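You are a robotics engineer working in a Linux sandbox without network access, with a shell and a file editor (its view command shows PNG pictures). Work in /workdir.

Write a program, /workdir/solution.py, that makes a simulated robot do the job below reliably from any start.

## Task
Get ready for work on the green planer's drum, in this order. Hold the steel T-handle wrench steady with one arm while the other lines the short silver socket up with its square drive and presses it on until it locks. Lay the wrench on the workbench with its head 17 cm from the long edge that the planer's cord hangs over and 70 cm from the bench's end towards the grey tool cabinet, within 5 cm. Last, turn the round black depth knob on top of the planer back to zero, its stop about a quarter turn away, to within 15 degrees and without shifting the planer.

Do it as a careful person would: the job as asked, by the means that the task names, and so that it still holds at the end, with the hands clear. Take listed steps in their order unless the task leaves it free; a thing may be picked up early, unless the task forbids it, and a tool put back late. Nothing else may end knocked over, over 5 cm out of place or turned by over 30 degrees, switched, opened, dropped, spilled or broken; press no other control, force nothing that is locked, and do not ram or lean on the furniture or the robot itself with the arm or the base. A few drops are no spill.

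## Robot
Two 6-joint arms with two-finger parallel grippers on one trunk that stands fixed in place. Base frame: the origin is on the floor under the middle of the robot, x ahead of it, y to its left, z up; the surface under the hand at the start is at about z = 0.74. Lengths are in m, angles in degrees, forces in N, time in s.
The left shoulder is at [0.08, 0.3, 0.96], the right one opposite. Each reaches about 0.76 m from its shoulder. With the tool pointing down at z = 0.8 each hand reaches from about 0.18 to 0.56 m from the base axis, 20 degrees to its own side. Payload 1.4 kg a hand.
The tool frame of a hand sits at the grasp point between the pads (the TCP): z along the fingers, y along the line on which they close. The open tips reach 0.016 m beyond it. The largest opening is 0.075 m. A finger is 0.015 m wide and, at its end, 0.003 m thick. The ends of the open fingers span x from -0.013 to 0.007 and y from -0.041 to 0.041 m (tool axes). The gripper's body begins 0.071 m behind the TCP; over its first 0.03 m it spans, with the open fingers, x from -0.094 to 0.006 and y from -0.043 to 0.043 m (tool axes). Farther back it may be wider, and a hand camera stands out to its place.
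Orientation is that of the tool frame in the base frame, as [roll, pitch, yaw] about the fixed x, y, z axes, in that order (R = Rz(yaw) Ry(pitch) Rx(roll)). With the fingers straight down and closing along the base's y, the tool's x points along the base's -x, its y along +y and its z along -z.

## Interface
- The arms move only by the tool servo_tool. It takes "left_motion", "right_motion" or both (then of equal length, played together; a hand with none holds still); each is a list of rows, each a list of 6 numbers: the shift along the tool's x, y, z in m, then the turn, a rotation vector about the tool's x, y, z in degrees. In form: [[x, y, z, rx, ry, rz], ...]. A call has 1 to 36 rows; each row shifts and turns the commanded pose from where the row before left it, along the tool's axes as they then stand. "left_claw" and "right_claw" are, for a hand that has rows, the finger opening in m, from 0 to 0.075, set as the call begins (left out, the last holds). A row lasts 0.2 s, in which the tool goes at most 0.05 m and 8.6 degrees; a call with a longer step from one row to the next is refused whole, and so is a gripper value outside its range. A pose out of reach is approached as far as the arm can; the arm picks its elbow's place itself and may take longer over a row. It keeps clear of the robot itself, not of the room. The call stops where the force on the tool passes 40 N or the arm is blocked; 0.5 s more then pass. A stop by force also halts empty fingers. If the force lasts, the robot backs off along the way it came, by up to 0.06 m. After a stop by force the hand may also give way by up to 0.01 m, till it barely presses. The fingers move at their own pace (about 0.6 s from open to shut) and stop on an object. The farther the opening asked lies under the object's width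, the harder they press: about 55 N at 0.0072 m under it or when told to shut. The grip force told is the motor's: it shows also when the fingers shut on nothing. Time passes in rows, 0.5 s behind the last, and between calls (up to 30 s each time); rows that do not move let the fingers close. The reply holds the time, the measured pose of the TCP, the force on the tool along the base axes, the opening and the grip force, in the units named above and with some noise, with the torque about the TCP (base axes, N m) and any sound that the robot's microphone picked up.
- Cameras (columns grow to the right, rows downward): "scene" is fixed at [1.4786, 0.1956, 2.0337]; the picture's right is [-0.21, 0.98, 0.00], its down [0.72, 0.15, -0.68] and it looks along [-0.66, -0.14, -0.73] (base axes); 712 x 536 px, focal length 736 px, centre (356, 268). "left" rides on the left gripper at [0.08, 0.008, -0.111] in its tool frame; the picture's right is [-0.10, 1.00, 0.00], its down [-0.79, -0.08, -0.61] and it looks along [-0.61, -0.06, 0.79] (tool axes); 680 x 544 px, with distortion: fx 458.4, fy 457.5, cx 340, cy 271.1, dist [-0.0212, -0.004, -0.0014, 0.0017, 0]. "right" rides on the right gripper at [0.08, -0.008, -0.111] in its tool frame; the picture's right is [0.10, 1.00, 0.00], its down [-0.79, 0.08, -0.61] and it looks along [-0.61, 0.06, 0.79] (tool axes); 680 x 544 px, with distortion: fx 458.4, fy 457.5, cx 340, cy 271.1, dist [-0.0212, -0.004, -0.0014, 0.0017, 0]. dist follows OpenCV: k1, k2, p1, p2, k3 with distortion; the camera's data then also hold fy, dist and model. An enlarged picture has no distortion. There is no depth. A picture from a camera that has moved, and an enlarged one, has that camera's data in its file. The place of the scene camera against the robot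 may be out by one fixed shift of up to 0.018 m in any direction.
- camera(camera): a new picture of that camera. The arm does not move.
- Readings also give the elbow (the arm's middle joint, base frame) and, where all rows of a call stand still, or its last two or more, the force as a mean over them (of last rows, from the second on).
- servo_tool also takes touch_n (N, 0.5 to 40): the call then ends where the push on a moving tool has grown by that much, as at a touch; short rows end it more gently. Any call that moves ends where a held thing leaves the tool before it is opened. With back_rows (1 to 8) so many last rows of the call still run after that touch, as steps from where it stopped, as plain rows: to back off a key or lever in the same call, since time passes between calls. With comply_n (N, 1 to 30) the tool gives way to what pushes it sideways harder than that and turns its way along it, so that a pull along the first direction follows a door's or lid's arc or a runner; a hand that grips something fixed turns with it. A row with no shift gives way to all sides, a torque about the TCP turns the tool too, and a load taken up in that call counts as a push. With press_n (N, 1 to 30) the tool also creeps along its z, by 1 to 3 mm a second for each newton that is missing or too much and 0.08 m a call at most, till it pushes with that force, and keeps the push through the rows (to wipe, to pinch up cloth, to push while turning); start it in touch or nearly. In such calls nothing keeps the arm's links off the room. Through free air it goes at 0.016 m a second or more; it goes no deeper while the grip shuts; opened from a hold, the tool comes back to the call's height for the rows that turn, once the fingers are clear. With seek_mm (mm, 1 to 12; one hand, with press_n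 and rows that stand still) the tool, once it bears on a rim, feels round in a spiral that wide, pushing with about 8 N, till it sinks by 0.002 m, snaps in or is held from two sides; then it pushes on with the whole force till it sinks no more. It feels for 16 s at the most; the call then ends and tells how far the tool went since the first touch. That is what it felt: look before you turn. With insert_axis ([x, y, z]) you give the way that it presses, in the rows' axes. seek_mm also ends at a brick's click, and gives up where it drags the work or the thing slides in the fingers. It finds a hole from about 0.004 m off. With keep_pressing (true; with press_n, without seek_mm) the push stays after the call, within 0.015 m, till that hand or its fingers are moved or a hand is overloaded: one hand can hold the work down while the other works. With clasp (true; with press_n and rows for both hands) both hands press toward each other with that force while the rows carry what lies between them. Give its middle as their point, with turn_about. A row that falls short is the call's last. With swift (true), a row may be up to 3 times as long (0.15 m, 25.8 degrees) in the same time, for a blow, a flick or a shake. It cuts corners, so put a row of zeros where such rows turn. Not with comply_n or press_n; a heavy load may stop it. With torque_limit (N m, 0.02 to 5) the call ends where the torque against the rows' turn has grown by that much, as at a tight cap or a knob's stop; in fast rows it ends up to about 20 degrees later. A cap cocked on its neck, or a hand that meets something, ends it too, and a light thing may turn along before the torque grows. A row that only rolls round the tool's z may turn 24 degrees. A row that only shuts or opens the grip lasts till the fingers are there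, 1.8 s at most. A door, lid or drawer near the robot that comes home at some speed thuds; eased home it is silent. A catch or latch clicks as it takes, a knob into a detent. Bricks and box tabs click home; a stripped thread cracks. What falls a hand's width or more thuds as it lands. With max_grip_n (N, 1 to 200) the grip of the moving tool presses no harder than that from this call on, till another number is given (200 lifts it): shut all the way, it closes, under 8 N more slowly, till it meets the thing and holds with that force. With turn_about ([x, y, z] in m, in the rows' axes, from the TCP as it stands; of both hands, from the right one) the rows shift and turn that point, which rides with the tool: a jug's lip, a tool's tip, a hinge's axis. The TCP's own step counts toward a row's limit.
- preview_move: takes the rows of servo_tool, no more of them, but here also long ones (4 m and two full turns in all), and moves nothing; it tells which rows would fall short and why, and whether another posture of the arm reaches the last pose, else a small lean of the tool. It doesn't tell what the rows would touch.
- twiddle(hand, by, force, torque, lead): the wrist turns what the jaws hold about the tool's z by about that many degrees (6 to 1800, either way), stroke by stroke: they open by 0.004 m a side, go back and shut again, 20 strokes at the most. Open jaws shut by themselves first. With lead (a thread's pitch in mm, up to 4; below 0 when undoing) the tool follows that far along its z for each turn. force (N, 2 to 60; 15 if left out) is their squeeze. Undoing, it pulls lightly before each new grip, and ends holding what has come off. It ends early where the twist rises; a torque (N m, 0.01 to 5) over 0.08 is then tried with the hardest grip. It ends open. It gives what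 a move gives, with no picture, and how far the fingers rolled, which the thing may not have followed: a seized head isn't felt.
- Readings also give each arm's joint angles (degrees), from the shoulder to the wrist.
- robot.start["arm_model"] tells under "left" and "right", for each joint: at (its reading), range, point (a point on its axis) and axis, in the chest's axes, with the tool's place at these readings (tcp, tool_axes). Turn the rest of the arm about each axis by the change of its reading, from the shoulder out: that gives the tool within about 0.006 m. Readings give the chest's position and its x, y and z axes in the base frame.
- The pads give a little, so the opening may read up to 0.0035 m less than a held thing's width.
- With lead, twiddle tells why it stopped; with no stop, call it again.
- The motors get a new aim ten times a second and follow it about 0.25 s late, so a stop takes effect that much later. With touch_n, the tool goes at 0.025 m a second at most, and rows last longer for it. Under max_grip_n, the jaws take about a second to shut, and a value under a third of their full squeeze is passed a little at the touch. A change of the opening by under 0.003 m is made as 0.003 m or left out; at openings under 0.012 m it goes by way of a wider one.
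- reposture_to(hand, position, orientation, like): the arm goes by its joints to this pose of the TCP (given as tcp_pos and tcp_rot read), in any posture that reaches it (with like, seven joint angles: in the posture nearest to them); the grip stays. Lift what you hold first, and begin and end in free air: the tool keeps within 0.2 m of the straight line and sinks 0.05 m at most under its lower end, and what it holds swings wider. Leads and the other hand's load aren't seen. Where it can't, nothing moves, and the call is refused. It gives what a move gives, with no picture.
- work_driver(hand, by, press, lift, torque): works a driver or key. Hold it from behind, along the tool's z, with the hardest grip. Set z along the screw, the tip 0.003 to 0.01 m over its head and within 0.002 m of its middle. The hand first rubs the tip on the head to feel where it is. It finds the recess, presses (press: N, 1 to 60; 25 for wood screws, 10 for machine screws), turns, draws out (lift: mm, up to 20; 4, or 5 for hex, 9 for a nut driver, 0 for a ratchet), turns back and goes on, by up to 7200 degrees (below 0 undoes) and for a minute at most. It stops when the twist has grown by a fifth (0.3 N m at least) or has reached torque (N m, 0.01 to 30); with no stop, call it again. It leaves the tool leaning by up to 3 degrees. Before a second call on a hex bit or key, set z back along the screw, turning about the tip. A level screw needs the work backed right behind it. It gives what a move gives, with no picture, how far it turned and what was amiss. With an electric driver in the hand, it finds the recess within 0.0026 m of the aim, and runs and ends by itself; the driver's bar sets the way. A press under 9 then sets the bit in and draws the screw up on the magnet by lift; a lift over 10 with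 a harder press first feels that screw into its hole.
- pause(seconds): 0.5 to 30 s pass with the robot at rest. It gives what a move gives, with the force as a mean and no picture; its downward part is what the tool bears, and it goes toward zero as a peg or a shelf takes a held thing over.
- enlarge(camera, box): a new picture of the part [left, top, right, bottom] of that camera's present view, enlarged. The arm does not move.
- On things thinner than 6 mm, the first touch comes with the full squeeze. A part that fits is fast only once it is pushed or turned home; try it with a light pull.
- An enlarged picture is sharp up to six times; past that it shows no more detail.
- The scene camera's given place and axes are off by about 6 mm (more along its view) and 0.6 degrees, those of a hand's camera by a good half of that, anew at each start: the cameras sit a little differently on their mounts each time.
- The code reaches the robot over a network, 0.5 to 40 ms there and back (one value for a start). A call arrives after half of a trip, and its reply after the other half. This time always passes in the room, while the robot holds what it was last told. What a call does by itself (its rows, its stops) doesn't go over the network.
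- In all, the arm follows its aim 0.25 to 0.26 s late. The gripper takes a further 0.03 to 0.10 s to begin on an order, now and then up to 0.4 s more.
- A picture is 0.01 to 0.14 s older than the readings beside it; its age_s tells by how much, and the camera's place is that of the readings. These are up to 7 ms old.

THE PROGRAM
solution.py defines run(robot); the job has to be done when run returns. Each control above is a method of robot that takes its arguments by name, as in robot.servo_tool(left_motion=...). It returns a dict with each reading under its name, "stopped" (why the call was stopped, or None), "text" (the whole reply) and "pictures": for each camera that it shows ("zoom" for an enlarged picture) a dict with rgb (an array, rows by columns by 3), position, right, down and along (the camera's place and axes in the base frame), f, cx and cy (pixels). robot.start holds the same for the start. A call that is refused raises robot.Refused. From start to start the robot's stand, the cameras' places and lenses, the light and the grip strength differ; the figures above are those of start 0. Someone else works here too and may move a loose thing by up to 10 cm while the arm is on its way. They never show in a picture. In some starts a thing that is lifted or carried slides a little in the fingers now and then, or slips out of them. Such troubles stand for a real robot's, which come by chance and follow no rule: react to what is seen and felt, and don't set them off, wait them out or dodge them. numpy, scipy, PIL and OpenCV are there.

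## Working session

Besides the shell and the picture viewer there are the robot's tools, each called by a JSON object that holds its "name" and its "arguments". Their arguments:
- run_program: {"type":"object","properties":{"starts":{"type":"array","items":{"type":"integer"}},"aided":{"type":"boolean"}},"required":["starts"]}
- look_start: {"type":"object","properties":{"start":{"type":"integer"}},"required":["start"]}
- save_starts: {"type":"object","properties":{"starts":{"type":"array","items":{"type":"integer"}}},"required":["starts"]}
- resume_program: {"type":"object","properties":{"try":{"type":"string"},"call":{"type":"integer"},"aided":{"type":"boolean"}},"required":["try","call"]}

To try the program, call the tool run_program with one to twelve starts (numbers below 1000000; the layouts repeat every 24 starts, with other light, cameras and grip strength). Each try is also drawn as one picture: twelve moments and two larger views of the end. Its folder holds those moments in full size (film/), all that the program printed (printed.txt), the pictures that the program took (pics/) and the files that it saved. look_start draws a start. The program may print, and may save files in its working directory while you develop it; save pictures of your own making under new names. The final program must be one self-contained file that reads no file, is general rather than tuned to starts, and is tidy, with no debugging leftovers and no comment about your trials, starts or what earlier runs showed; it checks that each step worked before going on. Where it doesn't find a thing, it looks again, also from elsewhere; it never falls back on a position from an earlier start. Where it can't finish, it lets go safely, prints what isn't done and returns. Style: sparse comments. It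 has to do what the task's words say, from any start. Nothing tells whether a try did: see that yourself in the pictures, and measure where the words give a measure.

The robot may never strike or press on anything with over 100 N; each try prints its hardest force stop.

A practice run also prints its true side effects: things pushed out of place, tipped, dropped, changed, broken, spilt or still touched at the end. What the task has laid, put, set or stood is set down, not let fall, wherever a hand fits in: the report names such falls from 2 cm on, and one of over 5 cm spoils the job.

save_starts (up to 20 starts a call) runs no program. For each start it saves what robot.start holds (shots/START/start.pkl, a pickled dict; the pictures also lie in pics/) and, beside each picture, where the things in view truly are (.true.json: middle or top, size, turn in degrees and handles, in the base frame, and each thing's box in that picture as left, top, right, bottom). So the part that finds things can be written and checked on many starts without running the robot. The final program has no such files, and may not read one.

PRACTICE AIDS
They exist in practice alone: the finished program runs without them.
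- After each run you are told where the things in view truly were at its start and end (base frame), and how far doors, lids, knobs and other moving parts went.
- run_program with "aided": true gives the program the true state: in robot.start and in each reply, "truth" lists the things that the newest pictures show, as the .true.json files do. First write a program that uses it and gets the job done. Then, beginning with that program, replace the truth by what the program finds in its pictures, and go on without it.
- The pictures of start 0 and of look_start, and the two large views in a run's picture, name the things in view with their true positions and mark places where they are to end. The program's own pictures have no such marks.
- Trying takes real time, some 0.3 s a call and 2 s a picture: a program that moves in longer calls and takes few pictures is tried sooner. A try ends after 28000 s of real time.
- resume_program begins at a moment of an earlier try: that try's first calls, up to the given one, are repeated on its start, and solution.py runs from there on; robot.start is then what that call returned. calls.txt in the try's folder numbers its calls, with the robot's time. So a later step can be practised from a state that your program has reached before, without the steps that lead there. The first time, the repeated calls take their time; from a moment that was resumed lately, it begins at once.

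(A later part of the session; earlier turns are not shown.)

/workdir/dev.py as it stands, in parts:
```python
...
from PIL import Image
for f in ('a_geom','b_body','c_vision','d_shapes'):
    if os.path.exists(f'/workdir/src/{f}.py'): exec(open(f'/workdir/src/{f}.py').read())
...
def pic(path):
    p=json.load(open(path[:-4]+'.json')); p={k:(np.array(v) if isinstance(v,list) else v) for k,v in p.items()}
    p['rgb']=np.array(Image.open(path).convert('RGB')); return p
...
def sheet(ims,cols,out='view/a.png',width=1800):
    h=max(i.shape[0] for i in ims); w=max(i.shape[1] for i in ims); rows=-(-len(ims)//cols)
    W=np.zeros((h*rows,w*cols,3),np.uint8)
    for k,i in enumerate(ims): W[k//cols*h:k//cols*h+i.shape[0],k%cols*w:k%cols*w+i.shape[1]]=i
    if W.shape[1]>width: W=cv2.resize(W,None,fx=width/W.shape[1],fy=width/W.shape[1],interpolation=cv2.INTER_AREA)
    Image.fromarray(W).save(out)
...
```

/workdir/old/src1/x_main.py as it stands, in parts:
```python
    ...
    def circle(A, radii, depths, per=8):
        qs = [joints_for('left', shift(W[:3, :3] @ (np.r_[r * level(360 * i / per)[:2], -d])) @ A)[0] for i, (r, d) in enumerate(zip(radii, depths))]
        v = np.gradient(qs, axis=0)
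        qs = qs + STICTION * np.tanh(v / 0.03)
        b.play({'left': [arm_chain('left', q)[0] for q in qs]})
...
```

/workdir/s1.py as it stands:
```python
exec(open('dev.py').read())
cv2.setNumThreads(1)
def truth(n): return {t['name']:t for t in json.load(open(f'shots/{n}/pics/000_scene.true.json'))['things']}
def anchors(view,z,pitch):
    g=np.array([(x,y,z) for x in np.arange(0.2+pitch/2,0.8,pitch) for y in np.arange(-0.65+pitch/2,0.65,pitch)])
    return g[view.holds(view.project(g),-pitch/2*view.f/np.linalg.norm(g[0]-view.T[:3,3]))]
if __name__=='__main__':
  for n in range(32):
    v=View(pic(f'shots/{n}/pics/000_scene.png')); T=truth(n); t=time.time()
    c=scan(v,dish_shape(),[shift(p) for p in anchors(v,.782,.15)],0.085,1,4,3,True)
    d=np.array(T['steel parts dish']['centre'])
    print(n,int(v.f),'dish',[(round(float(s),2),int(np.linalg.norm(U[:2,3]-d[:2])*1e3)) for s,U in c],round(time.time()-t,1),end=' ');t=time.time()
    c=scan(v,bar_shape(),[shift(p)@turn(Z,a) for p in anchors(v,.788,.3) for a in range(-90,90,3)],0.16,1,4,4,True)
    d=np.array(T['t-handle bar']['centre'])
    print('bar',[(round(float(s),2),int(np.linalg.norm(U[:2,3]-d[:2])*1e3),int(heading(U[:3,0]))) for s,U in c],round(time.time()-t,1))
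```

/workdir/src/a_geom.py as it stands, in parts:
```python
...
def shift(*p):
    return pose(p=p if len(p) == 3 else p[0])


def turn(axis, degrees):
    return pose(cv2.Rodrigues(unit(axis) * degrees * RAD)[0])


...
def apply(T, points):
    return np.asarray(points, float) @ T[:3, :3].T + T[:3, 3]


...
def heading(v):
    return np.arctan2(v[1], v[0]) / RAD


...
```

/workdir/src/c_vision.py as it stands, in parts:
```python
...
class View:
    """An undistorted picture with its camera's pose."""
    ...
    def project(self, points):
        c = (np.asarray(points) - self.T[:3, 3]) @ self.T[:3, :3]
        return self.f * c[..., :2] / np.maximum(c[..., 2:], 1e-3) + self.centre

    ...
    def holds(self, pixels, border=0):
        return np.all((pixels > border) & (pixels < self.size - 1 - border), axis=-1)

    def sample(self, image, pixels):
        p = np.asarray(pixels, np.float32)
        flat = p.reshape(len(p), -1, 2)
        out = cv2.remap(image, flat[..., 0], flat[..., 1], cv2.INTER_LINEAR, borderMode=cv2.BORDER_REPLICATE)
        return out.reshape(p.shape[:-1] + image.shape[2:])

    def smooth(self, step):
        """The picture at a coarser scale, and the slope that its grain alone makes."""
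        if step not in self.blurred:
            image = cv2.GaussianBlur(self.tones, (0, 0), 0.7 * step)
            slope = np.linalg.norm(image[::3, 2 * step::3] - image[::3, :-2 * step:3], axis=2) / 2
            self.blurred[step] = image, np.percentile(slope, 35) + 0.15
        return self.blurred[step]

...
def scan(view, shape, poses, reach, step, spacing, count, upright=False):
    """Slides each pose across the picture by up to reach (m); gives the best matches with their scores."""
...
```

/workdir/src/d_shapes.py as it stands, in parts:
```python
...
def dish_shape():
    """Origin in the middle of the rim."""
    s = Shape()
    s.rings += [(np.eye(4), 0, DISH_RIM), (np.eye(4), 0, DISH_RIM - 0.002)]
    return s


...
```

```bash
cd /workdir; export OMP_NUM_THREADS=1 OPENBLAS_NUM_THREADS=1; cat > src/e_bench.py <<'E'


# ---------------------------------------------------------------- the bench and the dial

def bench_strips(view, T, across, along):
    """Seen from above in frame T, for each piece of 3 cm along y: edge strength across x, and roughness."""
    grid = np.stack(np.broadcast_arrays(across[:, None], along, 0), -1)
    pixels = view.project(apply(T, grid))
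    image = view.sample(view.smooth(1)[0], pixels).reshape(len(across), -1, 10, 3)
    seen = view.holds(pixels, 2).reshape(image.shape[:3]).all(2)
    slope = np.linalg.norm(gaussian_filter1d(image.mean(2), 1, axis=0, order=1), axis=2)
    peak = np.maximum(slope - 0.7 * uniform_filter1d(slope, 13, axis=0), 0)
    seen = ~maximum_filter(~seen, (5, 1))
    return maximum_filter(peak / (peak + 1), (3, 1)) * seen, image[..., 0].std(2), seen


def long_edge(view):
    """A frame on the bench's near edge with x into the top: the outermost long line with plain wood behind it."""
    across, along, best = np.arange(0.05, 0.6, 0.003), np.arange(400) * 0.003 - 0.6, None
    for yaw in np.arange(-8, 8.1, 0.5):
        T = shift(0, 0, BENCH) @ turn(Z, yaw)
        edge, rough, seen = bench_strips(view, T, across, along)
        plain = (rough < 2.5 * np.percentile(rough[seen], 25)) & seen
        behind = np.roll(uniform_filter1d(plain.astype(float), 21, axis=0), -15, axis=0)
        before = np.roll(behind, 30, axis=0)
        score = (edge * behind ** 2 * (1 - 0.8 * before)).mean(1)[:-30]
        if best is None or score.max() > best[0]:
            best = score.max(), T @ shift(across[score.argmax()], 0, 0), score
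    return best


def bench_end(view, edge):
    """Where along the near edge the bench ends to the right: a line that runs from that edge across the top."""
    across, best = np.arange(0.4, 1.1, 0.003), (0, None)
    for yaw in np.arange(-3, 3.1, 0.5):
        scores, _, seen = bench_strips(view, edge @ turn(Z, -90) @ turn(Z, yaw), across, np.arange(140) * 0.003 + 0.008)
        corner = scores[:, :3].mean(1)
        rest = scores[:, 3:].sum(1) / np.maximum(seen[:, 3:].sum(1), 3)
        score = np.sqrt(corner * rest)
        if score.max() > best[0]:
            best = score.max(), -across[score.argmax()], score
    return best
E
sed -i "s/('a_geom','b_body','c_vision','d_shapes')/('a_geom','b_body','c_vision','d_shapes','e_bench')/" dev.py
cat > s3.py <<'E'
exec(open('s1.py').read().split("if __name__")[0])
for n in range(72):
    v=View(pic(f'shots/{n}/pics/000_scene.png')); T=truth(n); t=time.time()
    d=np.array(T['steel parts dish']['centre']); x0,y0=d[0]-.3,d[1]-.57
    c=scan(v,dish_shape(),[shift(p) for p in anchors(v,.782,.15)],0.085,1,4,3,True); off=(c[0][1][:2,3]-d[:2])*1e3
    s,E,sc=long_edge(v); i=sc.argmax(); sc=sc.copy(); sc[max(0,i-8):i+8]=0
    r=bench_end(v,E); sc2=r[2].copy(); i=sc2.argmax(); sc2[max(0,i-8):i+8]=0
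    corner=apply(E,[0,r[1],0]); goal=apply(E,[.17,r[1]+.7,0])
    print(n,'edge %.2f/%.2f yaw %.1f'%(s,sc.max(),heading(E[:3,0])),'end %.2f/%.2f'%(r[0],sc2.max()),'goal err',((goal[:2]-[x0+.17,y0+.7])*1e3).round(),'dish',off.round(),'%.2f/%.2f'%(c[0][0],c[1][0]),'seen',v.holds(v.project([x0+.05,y0-.01,BENCH])),round(time.time()-t,1))
E
python s3.py
```

```text
0 edge 0.57/0.26 yaw 1.5 end 0.90/0.54 goal err [ 1. 13.] dish [2. 5.] 0.58/0.28 seen True 0.4
1 edge 0.45/0.32 yaw -0.5 end 0.88/0.69 goal err [ 31. -19.] dish [ 22. -20.] 0.55/0.29 seen True 0.3
2 edge 0.43/0.29 yaw -0.5 end 0.92/0.84 goal err [  2. 159.] dish [ 3. 21.] 0.48/0.26 seen True 0.3
3 edge 0.51/0.33 yaw -1.0 end 0.76/0.57 goal err [ -6. -14.] dish [-5. -8.] 0.53/0.28 seen True 0.3
4 edge 0.49/0.31 yaw 1.5 end 0.83/0.75 goal err [15.  2.] dish [20.  4.] 0.54/0.29 seen True 0.3
5 edge 0.34/0.21 yaw 2.5 end 0.90/0.83 goal err [34. 36.] dish [ 8. 23.] 0.54/0.34 seen True 0.3
6 edge 0.44/0.26 yaw -1.0 end 0.85/0.82 goal err [-21. 112.] dish [-18.  -4.] 0.52/0.25 seen True 0.3
7 edge 0.46/0.28 yaw 0.5 end 0.89/0.74 goal err [-14. -17.] dish [-16.  -6.] 0.48/0.32 seen True 0.4
8 edge 0.34/0.24 yaw 2.5 end 0.86/0.82 goal err [ 24. -25.] dish [ 11. -13.] 0.55/0.32 seen True 0.4
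9 edge 0.47/0.37 yaw 0.0 end 0.87/0.72 goal err [-17. -18.] dish [-9. -6.] 0.49/0.30 seen True 0.4
10 edge 0.44/0.27 yaw -0.5 end 0.90/0.82 goal err [-11.  93.] dish [ -8. -11.] 0.43/0.26 seen True 0.4
11 edge 0.46/0.39 yaw 0.5 end 0.94/0.43 goal err [ 3. 15.] dish [12. 13.] 0.38/0.33 seen True 0.4
12 edge 0.40/0.24 yaw 2.5 end 0.90/0.81 goal err [-1. -8.] dish [-14.  -8.] 0.52/0.25 seen True 0.4
13 edge 0.42/0.29 yaw 0.0 end 0.82/0.76 goal err [ -3. 147.] dish [-0.  3.] 0.42/0.27 seen True 0.3
14 edge 0.34/0.22 yaw 3.0 end 0.81/0.75 goal err [ 15. -13.] dish [ -1. -12.] 0.40/0.28 seen True 0.3
15 edge 0.37/0.29 yaw 0.0 end 0.89/0.64 goal err [0. 9.] dish [-1.  1.] 0.50/0.27 seen True 0.3
16 edge 0.42/0.25 yaw -0.5 end 0.88/0.68 goal err [-13. 156.] dish [-14. -11.] 0.45/0.26 seen True 0.3
17 edge 0.41/0.31 yaw 0.5 end 0.64/0.45 goal err [-20. 252.] dish [-15.  12.] 0.45/0.27 seen False 0.3
18 edge 0.50/0.33 yaw 1.0 end 0.84/0.53 goal err [-18. -21.] dish [-12. -14.] 0.43/0.37 seen True 0.3
19 edge 0.43/0.31 yaw 0.5 end 0.90/0.79 goal err [ 2. 33.] dish [-0. 22.] 0.40/0.28 seen True 0.3
20 edge 0.42/0.25 yaw -1.0 end 0.89/0.66 goal err [ -6. 159.] dish [-8. -7.] 0.48/0.27 seen True 0.4
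21 edge 0.45/0.27 yaw 1.0 end 0.90/0.66 goal err [26.  7.] dish [27. -0.] 0.48/0.31 seen True 0.3
22 edge 0.56/0.24 yaw 0.0 end 0.76/0.55 goal err [  0. -15.] dish [ -4. -10.] 0.34/0.33 seen True 0.3
23 edge 0.40/0.25 yaw -0.5 end 0.86/0.75 goal err [-17. 132.] dish [-11. -16.] 0.47/0.31 seen True 0.4
24 edge 0.56/0.23 yaw 1.5 end 0.83/0.63 goal err [25. 23.] dish [24.  9.] 0.52/0.34 seen True 0.4
25 edge 0.60/0.27 yaw 0.5 end 0.85/0.51 goal err [ -2. -23.] dish [ 7. -7.] 0.50/0.40 seen True 0.4
26 edge 0.41/0.26 yaw 0.5 end 0.88/0.53 goal err [-12.  21.] dish [-1. 20.] 0.42/0.36 seen True 0.4
27 edge 0.49/0.25 yaw 0.5 end 0.89/0.80 goal err [-2. -3.] dish [-1.  1.] 0.51/0.29 seen True 0.4
28 edge 0.43/0.29 yaw 3.0 end 0.81/0.68 goal err [17. 29.] dish [ 2. 24.] 0.46/0.31 seen True 0.4
29 edge 0.38/0.30 yaw 0.5 end 0.88/0.85 goal err [-6. -6.] dish [-3. -2.] 0.46/0.26 seen True 0.4
30 edge 0.41/0.17 yaw -0.5 end 0.90/0.74 goal err [-11.  -2.] dish [-9. -1.] 0.52/0.27 seen True 0.3
31 edge 0.45/0.26 yaw 0.0 end 0.82/0.72 goal err [  1. 108.] dish [  5. -41.] 0.51/0.28 seen True 0.3
32 edge 0.45/0.22 yaw -3.0 end 0.75/0.50 goal err [14. -5.] dish [-8. -2.] 0.41/0.38 seen True 0.3
33 edge 0.62/0.29 yaw 0.0 end 0.93/0.54 goal err [25. 21.] dish [22.  9.] 0.58/0.33 seen True 0.3
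34 edge 0.39/0.27 yaw 0.5 end 0.84/0.83 goal err [-4. 99.] dish [1. 4.] 0.48/0.32 seen True 0.3
35 edge 0.50/0.30 yaw 0.0 end 0.62/0.53 goal err [ -3. 120.] dish [ -0. -30.] 0.41/0.36 seen True 0.3
36 edge 0.43/0.31 yaw -1.0 end 0.62/0.42 goal err [ 26. 242.] dish [18.  1.] 0.48/0.32 seen False 0.4
37 edge 0.37/0.30 yaw 0.0 end 0.86/0.86 goal err [-21. 129.] dish [-13.   2.] 0.48/0.27 seen True 0.3
38 edge 0.34/0.28 yaw 0.0 end 0.79/0.71 goal err [ 12. 126.] dish [12. 16.] 0.55/0.31 seen True 0.3
39 edge 0.40/0.29 yaw 1.0 end 0.93/0.65 goal err [-3. -9.] dish [  1. -11.] 0.42/0.33 seen True 0.4
40 edge 0.36/0.28 yaw 0.5 end 0.88/0.69 goal err [ 26. 141.] dish [26. 27.] 0.49/0.26 seen True 0.4
41 edge 0.39/0.30 yaw 0.5 end 0.76/0.75 goal err [ 17. 138.] dish [21. 10.] 0.52/0.28 seen True 0.4
42 edge 0.48/0.29 yaw 0.5 end 0.81/0.63 goal err [-18.  -3.] dish [-13.  -3.] 0.44/0.34 seen True 0.4
43 edge 0.41/0.25 yaw -0.5 end 0.84/0.69 goal err [  3. -12.] dish [ 3. -5.] 0.50/0.30 seen True 0.4
44 edge 0.49/0.35 yaw -1.5 end 0.55/0.47 goal err [-47. 103.] dish [-38. -15.] 0.36/0.36 seen True 0.4
45 edge 0.47/0.31 yaw 0.0 end 0.83/0.54 goal err [-6. -9.] dish [ 8. -1.] 0.39/0.33 seen True 0.4
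46 edge 0.41/0.29 yaw 2.5 end 0.86/0.79 goal err [ 15. -10.] dish [-5. -4.] 0.55/0.36 seen True 0.3
47 edge 0.39/0.30 yaw 0.5 end 0.86/0.77 goal err [-45. -51.] dish [-32. -24.] 0.51/0.31 seen True 0.3
48 edge 0.61/0.24 yaw 2.0 end 0.85/0.64 goal err [31. 18.] dish [28. -1.] 0.53/0.33 seen True 0.4
49 edge 0.47/0.23 yaw 1.0 end 0.86/0.77 goal err [-17. -14.] dish [ -9. -14.] 0.48/0.25 seen True 0.3
50 edge 0.43/0.25 yaw 0.0 end 0.79/0.55 goal err [-33. -27.] dish [-20. -15.] 0.42/0.36 seen True 0.3
51 edge 0.39/0.27 yaw 0.0 end 0.79/0.71 goal err [  4. 131.] dish [  3. -16.] 0.47/0.29 seen True 0.4
52 edge 0.67/0.24 yaw -0.5 end 0.89/0.55 goal err [-29. -36.] dish [-17. -12.] 0.54/0.39 seen True 0.4
53 edge 0.45/0.30 yaw 2.0 end 0.92/0.55 goal err [ -3. -14.] dish [-13.  -7.] 0.48/0.34 seen True 0.4
54 edge 0.46/0.24 yaw 0.5 end 0.88/0.84 goal err [ -3. 147.] dish [-4.  5.] 0.51/0.29 seen True 0.4
55 edge 0.55/0.24 yaw -0.5 end 0.95/0.59 goal err [ 13. -28.] dish [ 16. -20.] 0.55/0.29 seen True 0.4
56 edge 0.40/0.27 yaw 0.5 end 0.81/0.69 goal err [9. 0.] dish [ 9. -7.] 0.42/0.26 seen True 0.4
57 edge 0.58/0.22 yaw 0.0 end 0.87/0.64 goal err [7. 3.] dish [12.  8.] 0.51/0.31 seen True 0.4
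58 edge 0.46/0.27 yaw -0.5 end 0.61/0.54 goal err [-10. 147.] dish [-10.   1.] 0.41/0.28 seen True 0.4
59 edge 0.53/0.29 yaw 1.0 end 0.80/0.56 goal err [-13.   6.] dish [-2.  3.] 0.42/0.39 seen True 0.3
60 edge 0.37/0.32 yaw 0.0 end 0.86/0.78 goal err [  3. -12.] dish [  5. -10.] 0.52/0.25 seen True 0.4
61 edge 0.45/0.28 yaw -1.5 end 0.84/0.82 goal err [ -2. 128.] dish [-2. -7.] 0.44/0.27 seen True 0.4
62 edge 0.37/0.25 yaw 0.5 end 0.85/0.83 goal err [ 10. 144.] dish [18.  1.] 0.52/0.28 seen True 0.4
63 edge 0.30/0.20 yaw 0.0 end 0.77/0.69 goal err [  9. 171.] dish [10. 16.] 0.43/0.31 seen True 0.4
64 edge 0.40/0.29 yaw 0.5 end 0.87/0.83 goal err [-16. 126.] dish [ -7. -21.] 0.39/0.33 seen True 0.3
65 edge 0.40/0.24 yaw 0.0 end 0.83/0.67 goal err [  6. 174.] dish [4. 3.] 0.42/0.26 seen True 0.3
66 edge 0.47/0.28 yaw -0.5 end 0.81/0.51 goal err [-28. 150.] dish [-25.  -7.] 0.48/0.32 seen True 0.3
67 edge 0.41/0.25 yaw 0.5 end 0.88/0.82 goal err [  5. 120.] dish [-0.  5.] 0.39/0.26 seen True 0.3
68 edge 0.45/0.24 yaw -0.5 end 0.87/0.70 goal err [ 3. -3.] dish [4. 0.] 0.49/0.31 seen True 0.4
69 edge 0.54/0.31 yaw -0.5 end 0.74/0.60 goal err [ -6. -30.] dish [  2. -18.] 0.45/0.34 seen True 0.4
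70 edge 0.48/0.37 yaw -0.5 end 0.87/0.65 goal err [24.  6.] dish [21. -1.] 0.46/0.39 seen True 0.4
71 edge 0.45/0.36 yaw 1.0 end 0.77/0.54 goal err [-19.  12.] dish [-16.  15.] 0.45/0.37 seen True 0.4
```

```bash
cd /workdir; export OMP_NUM_THREADS=1 OPENBLAS_NUM_THREADS=1; python - <<'E'
import json
for n in (0,5,8,12,14,28,32,47):
    p=json.load(open(f'shots/{n}/pics/000_scene.json')); print(n,{k:v for k,v in p.items() if k not in('right','down','along')})
E
cat > s2.py <<'E'
exec(open('s1.py').read().split("if __name__")[0])
ims=[]
for n in (5,8,14,32,47,44):
    v=View(pic(f'shots/{n}/pics/000_scene.png'))
    xs,ys=np.arange(0.05,0.6,.002),np.arange(-1.0,0.9,.002)
    g=np.stack(np.broadcast_arrays(xs[:,None],ys[None],BENCH),-1); px=v.project(g)
    im=v.sample(v.rgb,px)*v.holds(px)[...,None]; im=im.astype(np.uint8)
    s,E,sc=long_edge(v)
    for t in np.arange(-1,1,.02):
        p=apply(E,[0,t,0]); cv2.circle(im,(int((p[1]+1)/.002),int((p[0]-.05)/.002)),1,(255,0,0),-1)
    cv2.putText(im,str(n),(4,30),0,1,(255,0,255),2); ims.append(im)
sheet(ims,2,width=2000)
E
python s2.py
```

```text
0 {'position': [1.4786, 0.1956, 2.0337], 'f': 736.3, 'cx': 356.0, 'cy': 268.0, 'age_s': 0.066}
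5 {'position': [1.1034, 0.6587, 1.6478], 'f': 606.2, 'cx': 356.0, 'cy': 268.0, 'age_s': 0.101}
8 {'position': [1.0114, 0.696, 1.699], 'f': 635.1, 'cx': 356.0, 'cy': 268.0, 'age_s': 0.021}
12 {'position': [1.1092, 0.6216, 1.6726], 'f': 602.8, 'cx': 356.0, 'cy': 268.0, 'age_s': 0.109}
14 {'position': [1.4249, 0.8605, 1.7117], 'f': 736.3, 'cx': 356.0, 'cy': 268.0, 'age_s': 0.025}
28 {'position': [1.0992, 0.8156, 1.5366], 'f': 629.4, 'cx': 356.0, 'cy': 268.0, 'age_s': 0.071}
32 {'position': [1.2796, -0.1799, 1.6476], 'f': 642.7, 'cx': 356.0, 'cy': 268.0, 'age_s': 0.061}
47 {'position': [1.1998, 0.5402, 1.6357], 'f': 582.7, 'cx': 356.0, 'cy': 268.0, 'age_s': 0.045}
```

View /workdir/view/a.png

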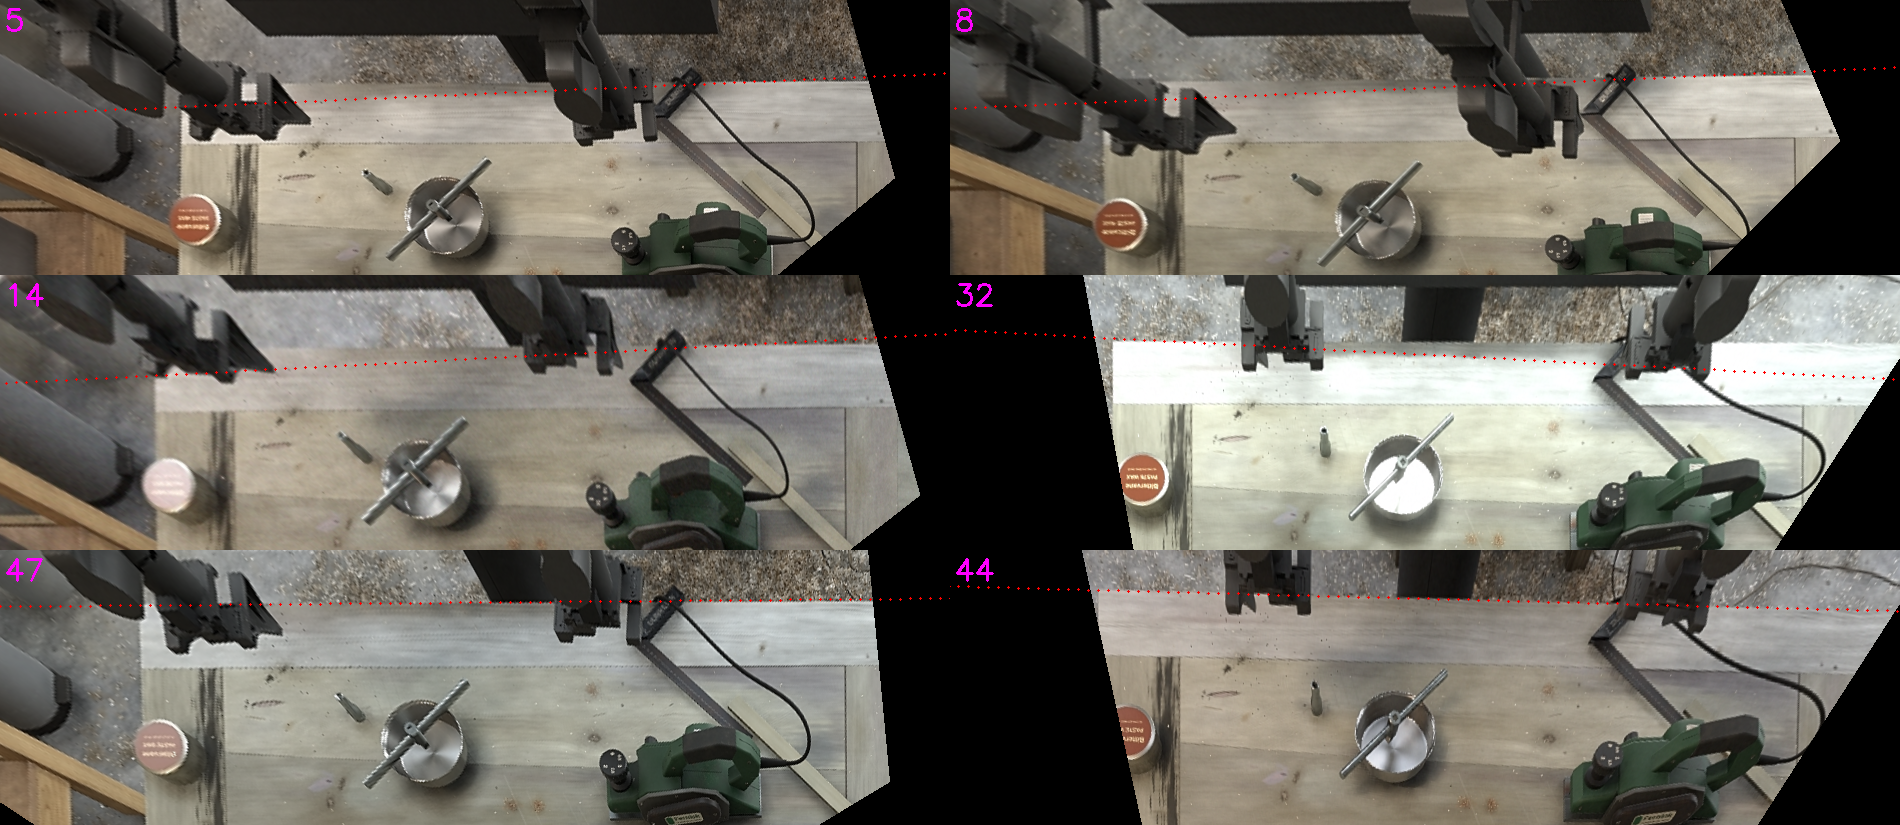

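```bash
cd /workdir; export OMP_NUM_THREADS=1 OPENBLAS_NUM_THREADS=1; cat > src/e_bench.py <<'E'


# ---------------------------------------------------------------- the bench and the dial

def bench_strips(view, T, across, along):
    """Seen from above in frame T, for each ten steps along y: edge strength across x, plainness, being in view."""
    pixels = view.project(apply(T, np.stack(np.broadcast_arrays(across[:, None], along, 0), -1)))
    image = view.sample(view.smooth(1)[0], pixels).reshape(len(across), -1, 10, 3)
    seen = ~maximum_filter(~view.holds(pixels, 2).reshape(image.shape[:3]).all(2), (5, 1))
    slope = gaussian_filter1d(image, 1, axis=0, order=1)
    slope = np.maximum(np.linalg.norm(slope.mean(2), axis=2) - 0.5 * slope[..., 0].std(2), 0)
    peak = np.maximum(slope - uniform_filter1d(slope, 13, axis=0), 0)
    rough, tone = image[..., 0].std(2), image[..., 0].mean(2)
    plain = seen & (rough < 2.5 * np.percentile(rough[seen], 25)) & (tone > 0.75 * np.median(tone[seen]))
    return peak / (peak + 1.5) * seen, plain, seen


def long_edge(view):
    """A frame on the bench's near edge, x into the top: a long line with plain wood on its far side only."""
    across, along, found = np.arange(0.05, 0.6, 0.003), np.arange(400) * 0.003 - 0.6, []
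    for yaw in np.arange(-8, 8.1, 0.4):
        T = shift(0, 0, BENCH) @ turn(Z, yaw)
        edge, plain, _ = bench_strips(view, T, across, along)
        wood = uniform_filter1d(plain.mean(1), 21)
        score = edge.mean(1)[15:-15] * maximum_filter(wood[30:] * (1 - wood[:-30]), 11) ** 2
        found.append((score.max(), T @ shift(across[15 + score.argmax()], 0, 0), score))
    return max(found, key=lambda f: f[0])


def bench_end(view, edge):
    """How far to the right the near edge ends in a line across the top."""
    reach = 0.3 + np.arange(300) * 0.003
    line, plain, _ = bench_strips(view, edge, np.arange(-10, 21) * 0.003, -reach)
    goes_on = line[8:13].max(0) * plain[13:].mean(0)
    goes_on = np.minimum(goes_on[1:], goes_on[:-1])
    beyond = np.array([goes_on[i // 10 + 1:].max(initial=0) for i in range(len(reach))])
    found = []
    for yaw in np.arange(-2, 2.1, 0.4):
        line, plain, seen = bench_strips(view, edge @ turn(Z, yaw - 90), reach, np.arange(140) * 0.003 + 0.008)
        corner = (line * np.roll(plain, 5, axis=0))[:, :3].mean(1)
        rest = line[:, 3:].sum(1) / np.maximum(seen[:, 3:].sum(1), 1)
        score = corner * np.where(seen[:, 3:].any(1), 0.5 + rest, 1) * np.clip(1.3 - 2 * beyond, 0, 1)
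        found.append((score.max(), reach[score.argmax()], score))
    return max(found, key=lambda f: f[0])
E
cat > s3.py <<'E'
exec(open('s1.py').read().split("if __name__")[0])
for n in range(72):
    v=View(pic(f'shots/{n}/pics/000_scene.png')); T=truth(n); t=time.time()
    d=np.array(T['steel parts dish']['centre']); x0,y0=d[0]-.3,d[1]-.57
    c=scan(v,dish_shape(),[shift(p) for p in anchors(v,.782,.15)],0.085,1,4,3,True); off=(c[0][1][:2,3]-d[:2])*1e3
    s,E,sc=long_edge(v); i=sc.argmax(); sc=sc.copy(); sc[max(0,i-8):i+8]=0
    r=bench_end(v,E); sc2=r[2].copy(); i=sc2.argmax(); sc2[max(0,i-8):i+8]=0
    goal=apply(E,[.17,-r[1]+.7,0]); e=((goal[:2]-[x0+.17,y0+.7])*1e3-off).round()
    print(n,'%.2f/%.2f %.1f'%(s,sc.max(),heading(E[:3,0])),'end %.2f/%.2f'%(r[0],sc2.max()),e,'BAD' if abs(e).max()>35 else '','' if v.holds(v.project([x0+.05,y0-.01,BENCH])) else 'OUT',end=' | ' if n%2==0 else '\n')
E
python s3.py
```

```text
0 0.37/0.10 0.8 end 1.03/0.18 [-0.  0.]   | 1 0.27/0.09 -0.8 end 0.90/0.10 [ 6. -3.]  
2 0.21/0.12 -0.4 end 0.42/0.22 [1. 1.]   | 3 0.35/0.16 -0.8 end 0.61/0.39 [ -0. -10.]  
4 0.36/0.12 0.4 end 0.70/0.24 [-4. -9.]   | 5 0.09/0.05 2.4 end 0.32/0.18 [23.  7.]  
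6 0.21/0.09 -0.4 end 0.29/0.12 [ -5. -17.]   | 7 0.25/0.11 0.0 end 0.48/0.11 [ -4. -11.]  
8 0.09/0.06 0.4 end 0.19/0.14 [ -6. 113.] BAD  | 9 0.28/0.13 0.4 end 0.70/0.12 [ -5. -11.]  
10 0.24/0.10 -0.4 end 0.71/0.28 [-1. -9.]   | 11 0.33/0.19 0.8 end 1.25/0.18 [-12.   2.]  
12 0.11/0.08 0.8 end 0.83/0.19 [ -4. -10.]   | 13 0.16/0.12 0.0 end 0.54/0.39 [  -3. -329.] BAD 
14 0.12/0.07 0.4 end 0.39/0.26 [  -5. -440.] BAD  | 15 0.16/0.11 -0.4 end 0.48/0.14 [1. 6.]  
16 0.13/0.08 -0.4 end 0.27/0.20 [  1. 171.] BAD  | 17 0.18/0.13 0.4 end 0.14/0.06 [-0. 31.]  OUT
18 0.37/0.17 0.4 end 0.67/0.19 [ -6. -10.]   | 19 0.17/0.13 0.4 end 0.75/0.19 [-0.  5.]  
20 0.13/0.06 -0.4 end 0.26/0.19 [ -1. -52.] BAD  | 21 0.22/0.09 0.4 end 1.09/0.11 [3. 1.]  
22 0.39/0.11 0.0 end 0.62/0.22 [  1. -10.]   | 23 0.15/0.09 0.0 end 0.48/0.20 [-4. -7.]  
24 0.36/0.09 1.2 end 0.90/0.30 [ 1. 15.]   | 25 0.47/0.10 0.0 end 0.55/0.26 [ -9. -13.]  
26 0.19/0.10 0.0 end 0.92/0.06 [-11.  -4.]   | 27 0.19/0.08 0.0 end 0.45/0.25 [-1. 68.] BAD 
28 0.20/0.11 0.8 end 0.43/0.10 [-5.  1.]   | 29 0.12/0.10 -0.4 end 0.68/0.15 [ 1. -3.]  
30 0.15/0.04 -0.4 end 1.10/0.25 [-2. -2.]   | 31 0.19/0.06 0.0 end 0.40/0.19 [ -4. -24.]  
32 0.20/0.18 -0.4 end 1.33/0.02 [-10.  -5.]   | 33 0.48/0.15 0.4 end 1.17/0.22 [ 3. 10.]  
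34 0.19/0.10 0.4 end 0.44/0.19 [ -1. -10.]   | 35 0.32/0.15 -0.4 end 0.14/0.05 [ 0. 47.] BAD 
36 0.20/0.14 -0.4 end 0.10/0.05 [ 4. 45.] BAD OUT | 37 0.13/0.12 0.0 end 0.51/0.23 [ 22. -10.]  
38 0.14/0.08 0.0 end 0.33/0.15 [   3. -237.] BAD  | 39 0.14/0.09 0.4 end 1.25/0.10 [-1. -0.]  
40 0.13/0.07 0.8 end 0.17/0.12 [ -6. 216.] BAD  | 41 0.13/0.09 0.8 end 0.13/0.08 [   0. -255.] BAD 
42 0.33/0.16 0.4 end 0.72/0.16 [-6.  1.]   | 43 0.16/0.09 -0.4 end 0.50/0.21 [ 0. -6.]  
44 0.36/0.17 -1.6 end 0.27/0.08 [-16. -23.]   | 45 0.27/0.18 0.4 end 0.88/0.14 [-12.  -8.]  
46 0.17/0.10 2.4 end 0.29/0.19 [16. -9.]   | 47 0.18/0.12 0.0 end 0.32/0.08 [-13. -29.]  
48 0.47/0.12 1.6 end 0.82/0.31 [ 4. 17.]   | 49 0.22/0.06 0.8 end 0.63/0.14 [-8. -3.]  
50 0.18/0.08 -0.4 end 0.89/0.10 [-10. -14.]   | 51 0.20/0.10 0.0 end 0.07/0.04 [  -5. -455.] BAD 
52 0.54/0.10 -0.8 end 1.03/0.27 [ -9. -22.]   | 53 0.26/0.21 0.0 end 1.08/0.18 [ 19. -13.]  
54 0.25/0.08 0.4 end 0.70/0.21 [2. 1.]   | 55 0.31/0.08 -0.4 end 1.31/0.09 [ 0. -9.]  
56 0.19/0.09 0.0 end 0.57/0.24 [0. 2.]   | 57 0.47/0.09 -0.4 end 0.92/0.33 [-2. -4.]  
58 0.24/0.12 0.0 end 0.62/0.10 [ -2. -12.]   | 59 0.38/0.14 0.8 end 0.79/0.21 [-4.  0.]  
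60 0.13/0.11 0.0 end 0.69/0.25 [-2. -4.]   | 61 0.23/0.13 -1.2 end 0.65/0.28 [-0. -6.]  
62 0.10/0.06 0.0 end 0.26/0.15 [ -3. 138.] BAD  | 63 0.08/0.07 0.0 end 0.09/0.05 [  -1. -369.] BAD 
64 0.18/0.13 0.8 end 0.51/0.25 [-8. -6.]   | 65 0.13/0.06 0.4 end 0.26/0.17 [   6. -161.] BAD 
66 0.19/0.10 -0.8 end 0.44/0.25 [ -5. -15.]   | 67 0.15/0.09 0.0 end 0.33/0.15 [   6. -253.] BAD 
68 0.20/0.07 -0.4 end 1.07/0.12 [3. 1.]   | 69 0.41/0.17 -0.8 end 0.55/0.16 [ -2. -13.]  
70 0.32/0.14 -0.8 end 1.00/0.16 [4. 3.]   | 71 0.30/0.14 0.4 end 0.69/0.23 [-3.  1.]  
```

```bash
cd /workdir; export OMP_NUM_THREADS=1 OPENBLAS_NUM_THREADS=1; cat > s4.py <<'E'
exec(open('s1.py').read().split("if __name__")[0])
ims=[]
for n in (5,8,13,14,16,20,27,35,38,40,41,51,62,63,65,67,44,32,17,25,30):
    v=View(pic(f'shots/{n}/pics/000_scene.png'))
    xs,ys=np.arange(0.05,0.85,.003),np.arange(-1.0,0.6,.003)
    g=np.stack(np.broadcast_arrays(xs[:,None],ys[None],BENCH),-1); px=v.project(g); seen=v.holds(px)
    t=v.sample(v.smooth(1)[0],px)
    L=t[...,0]; sd=np.sqrt(cv2.blur((L-cv2.blur(L,(7,1)))**2,(5,5)))/L
    ref=np.median(t[(xs>.4)&(xs<.75)][:,(ys>-.5)&(ys<.1)].reshape(-1,3),0)
    r0=np.median(sd[(xs>.4)&(xs<.75)][:,(ys>-.5)&(ys<.1)])
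    ch=t[...,1:]/L[...,None]-ref[1:]/ref[0]
    im=np.dstack([128+ch[...,0]*2500,128+ch[...,1]*2500,128+60*np.log(sd/r0+1e-3)]).clip(0,255).astype(np.uint8)*seen[...,None]
    cv2.putText(im,str(n),(4,30),0,1,(255,0,255),2); ims.append(im)
sheet(ims,4,width=2000)
E
python s4.py
```

```text
(no output)
```

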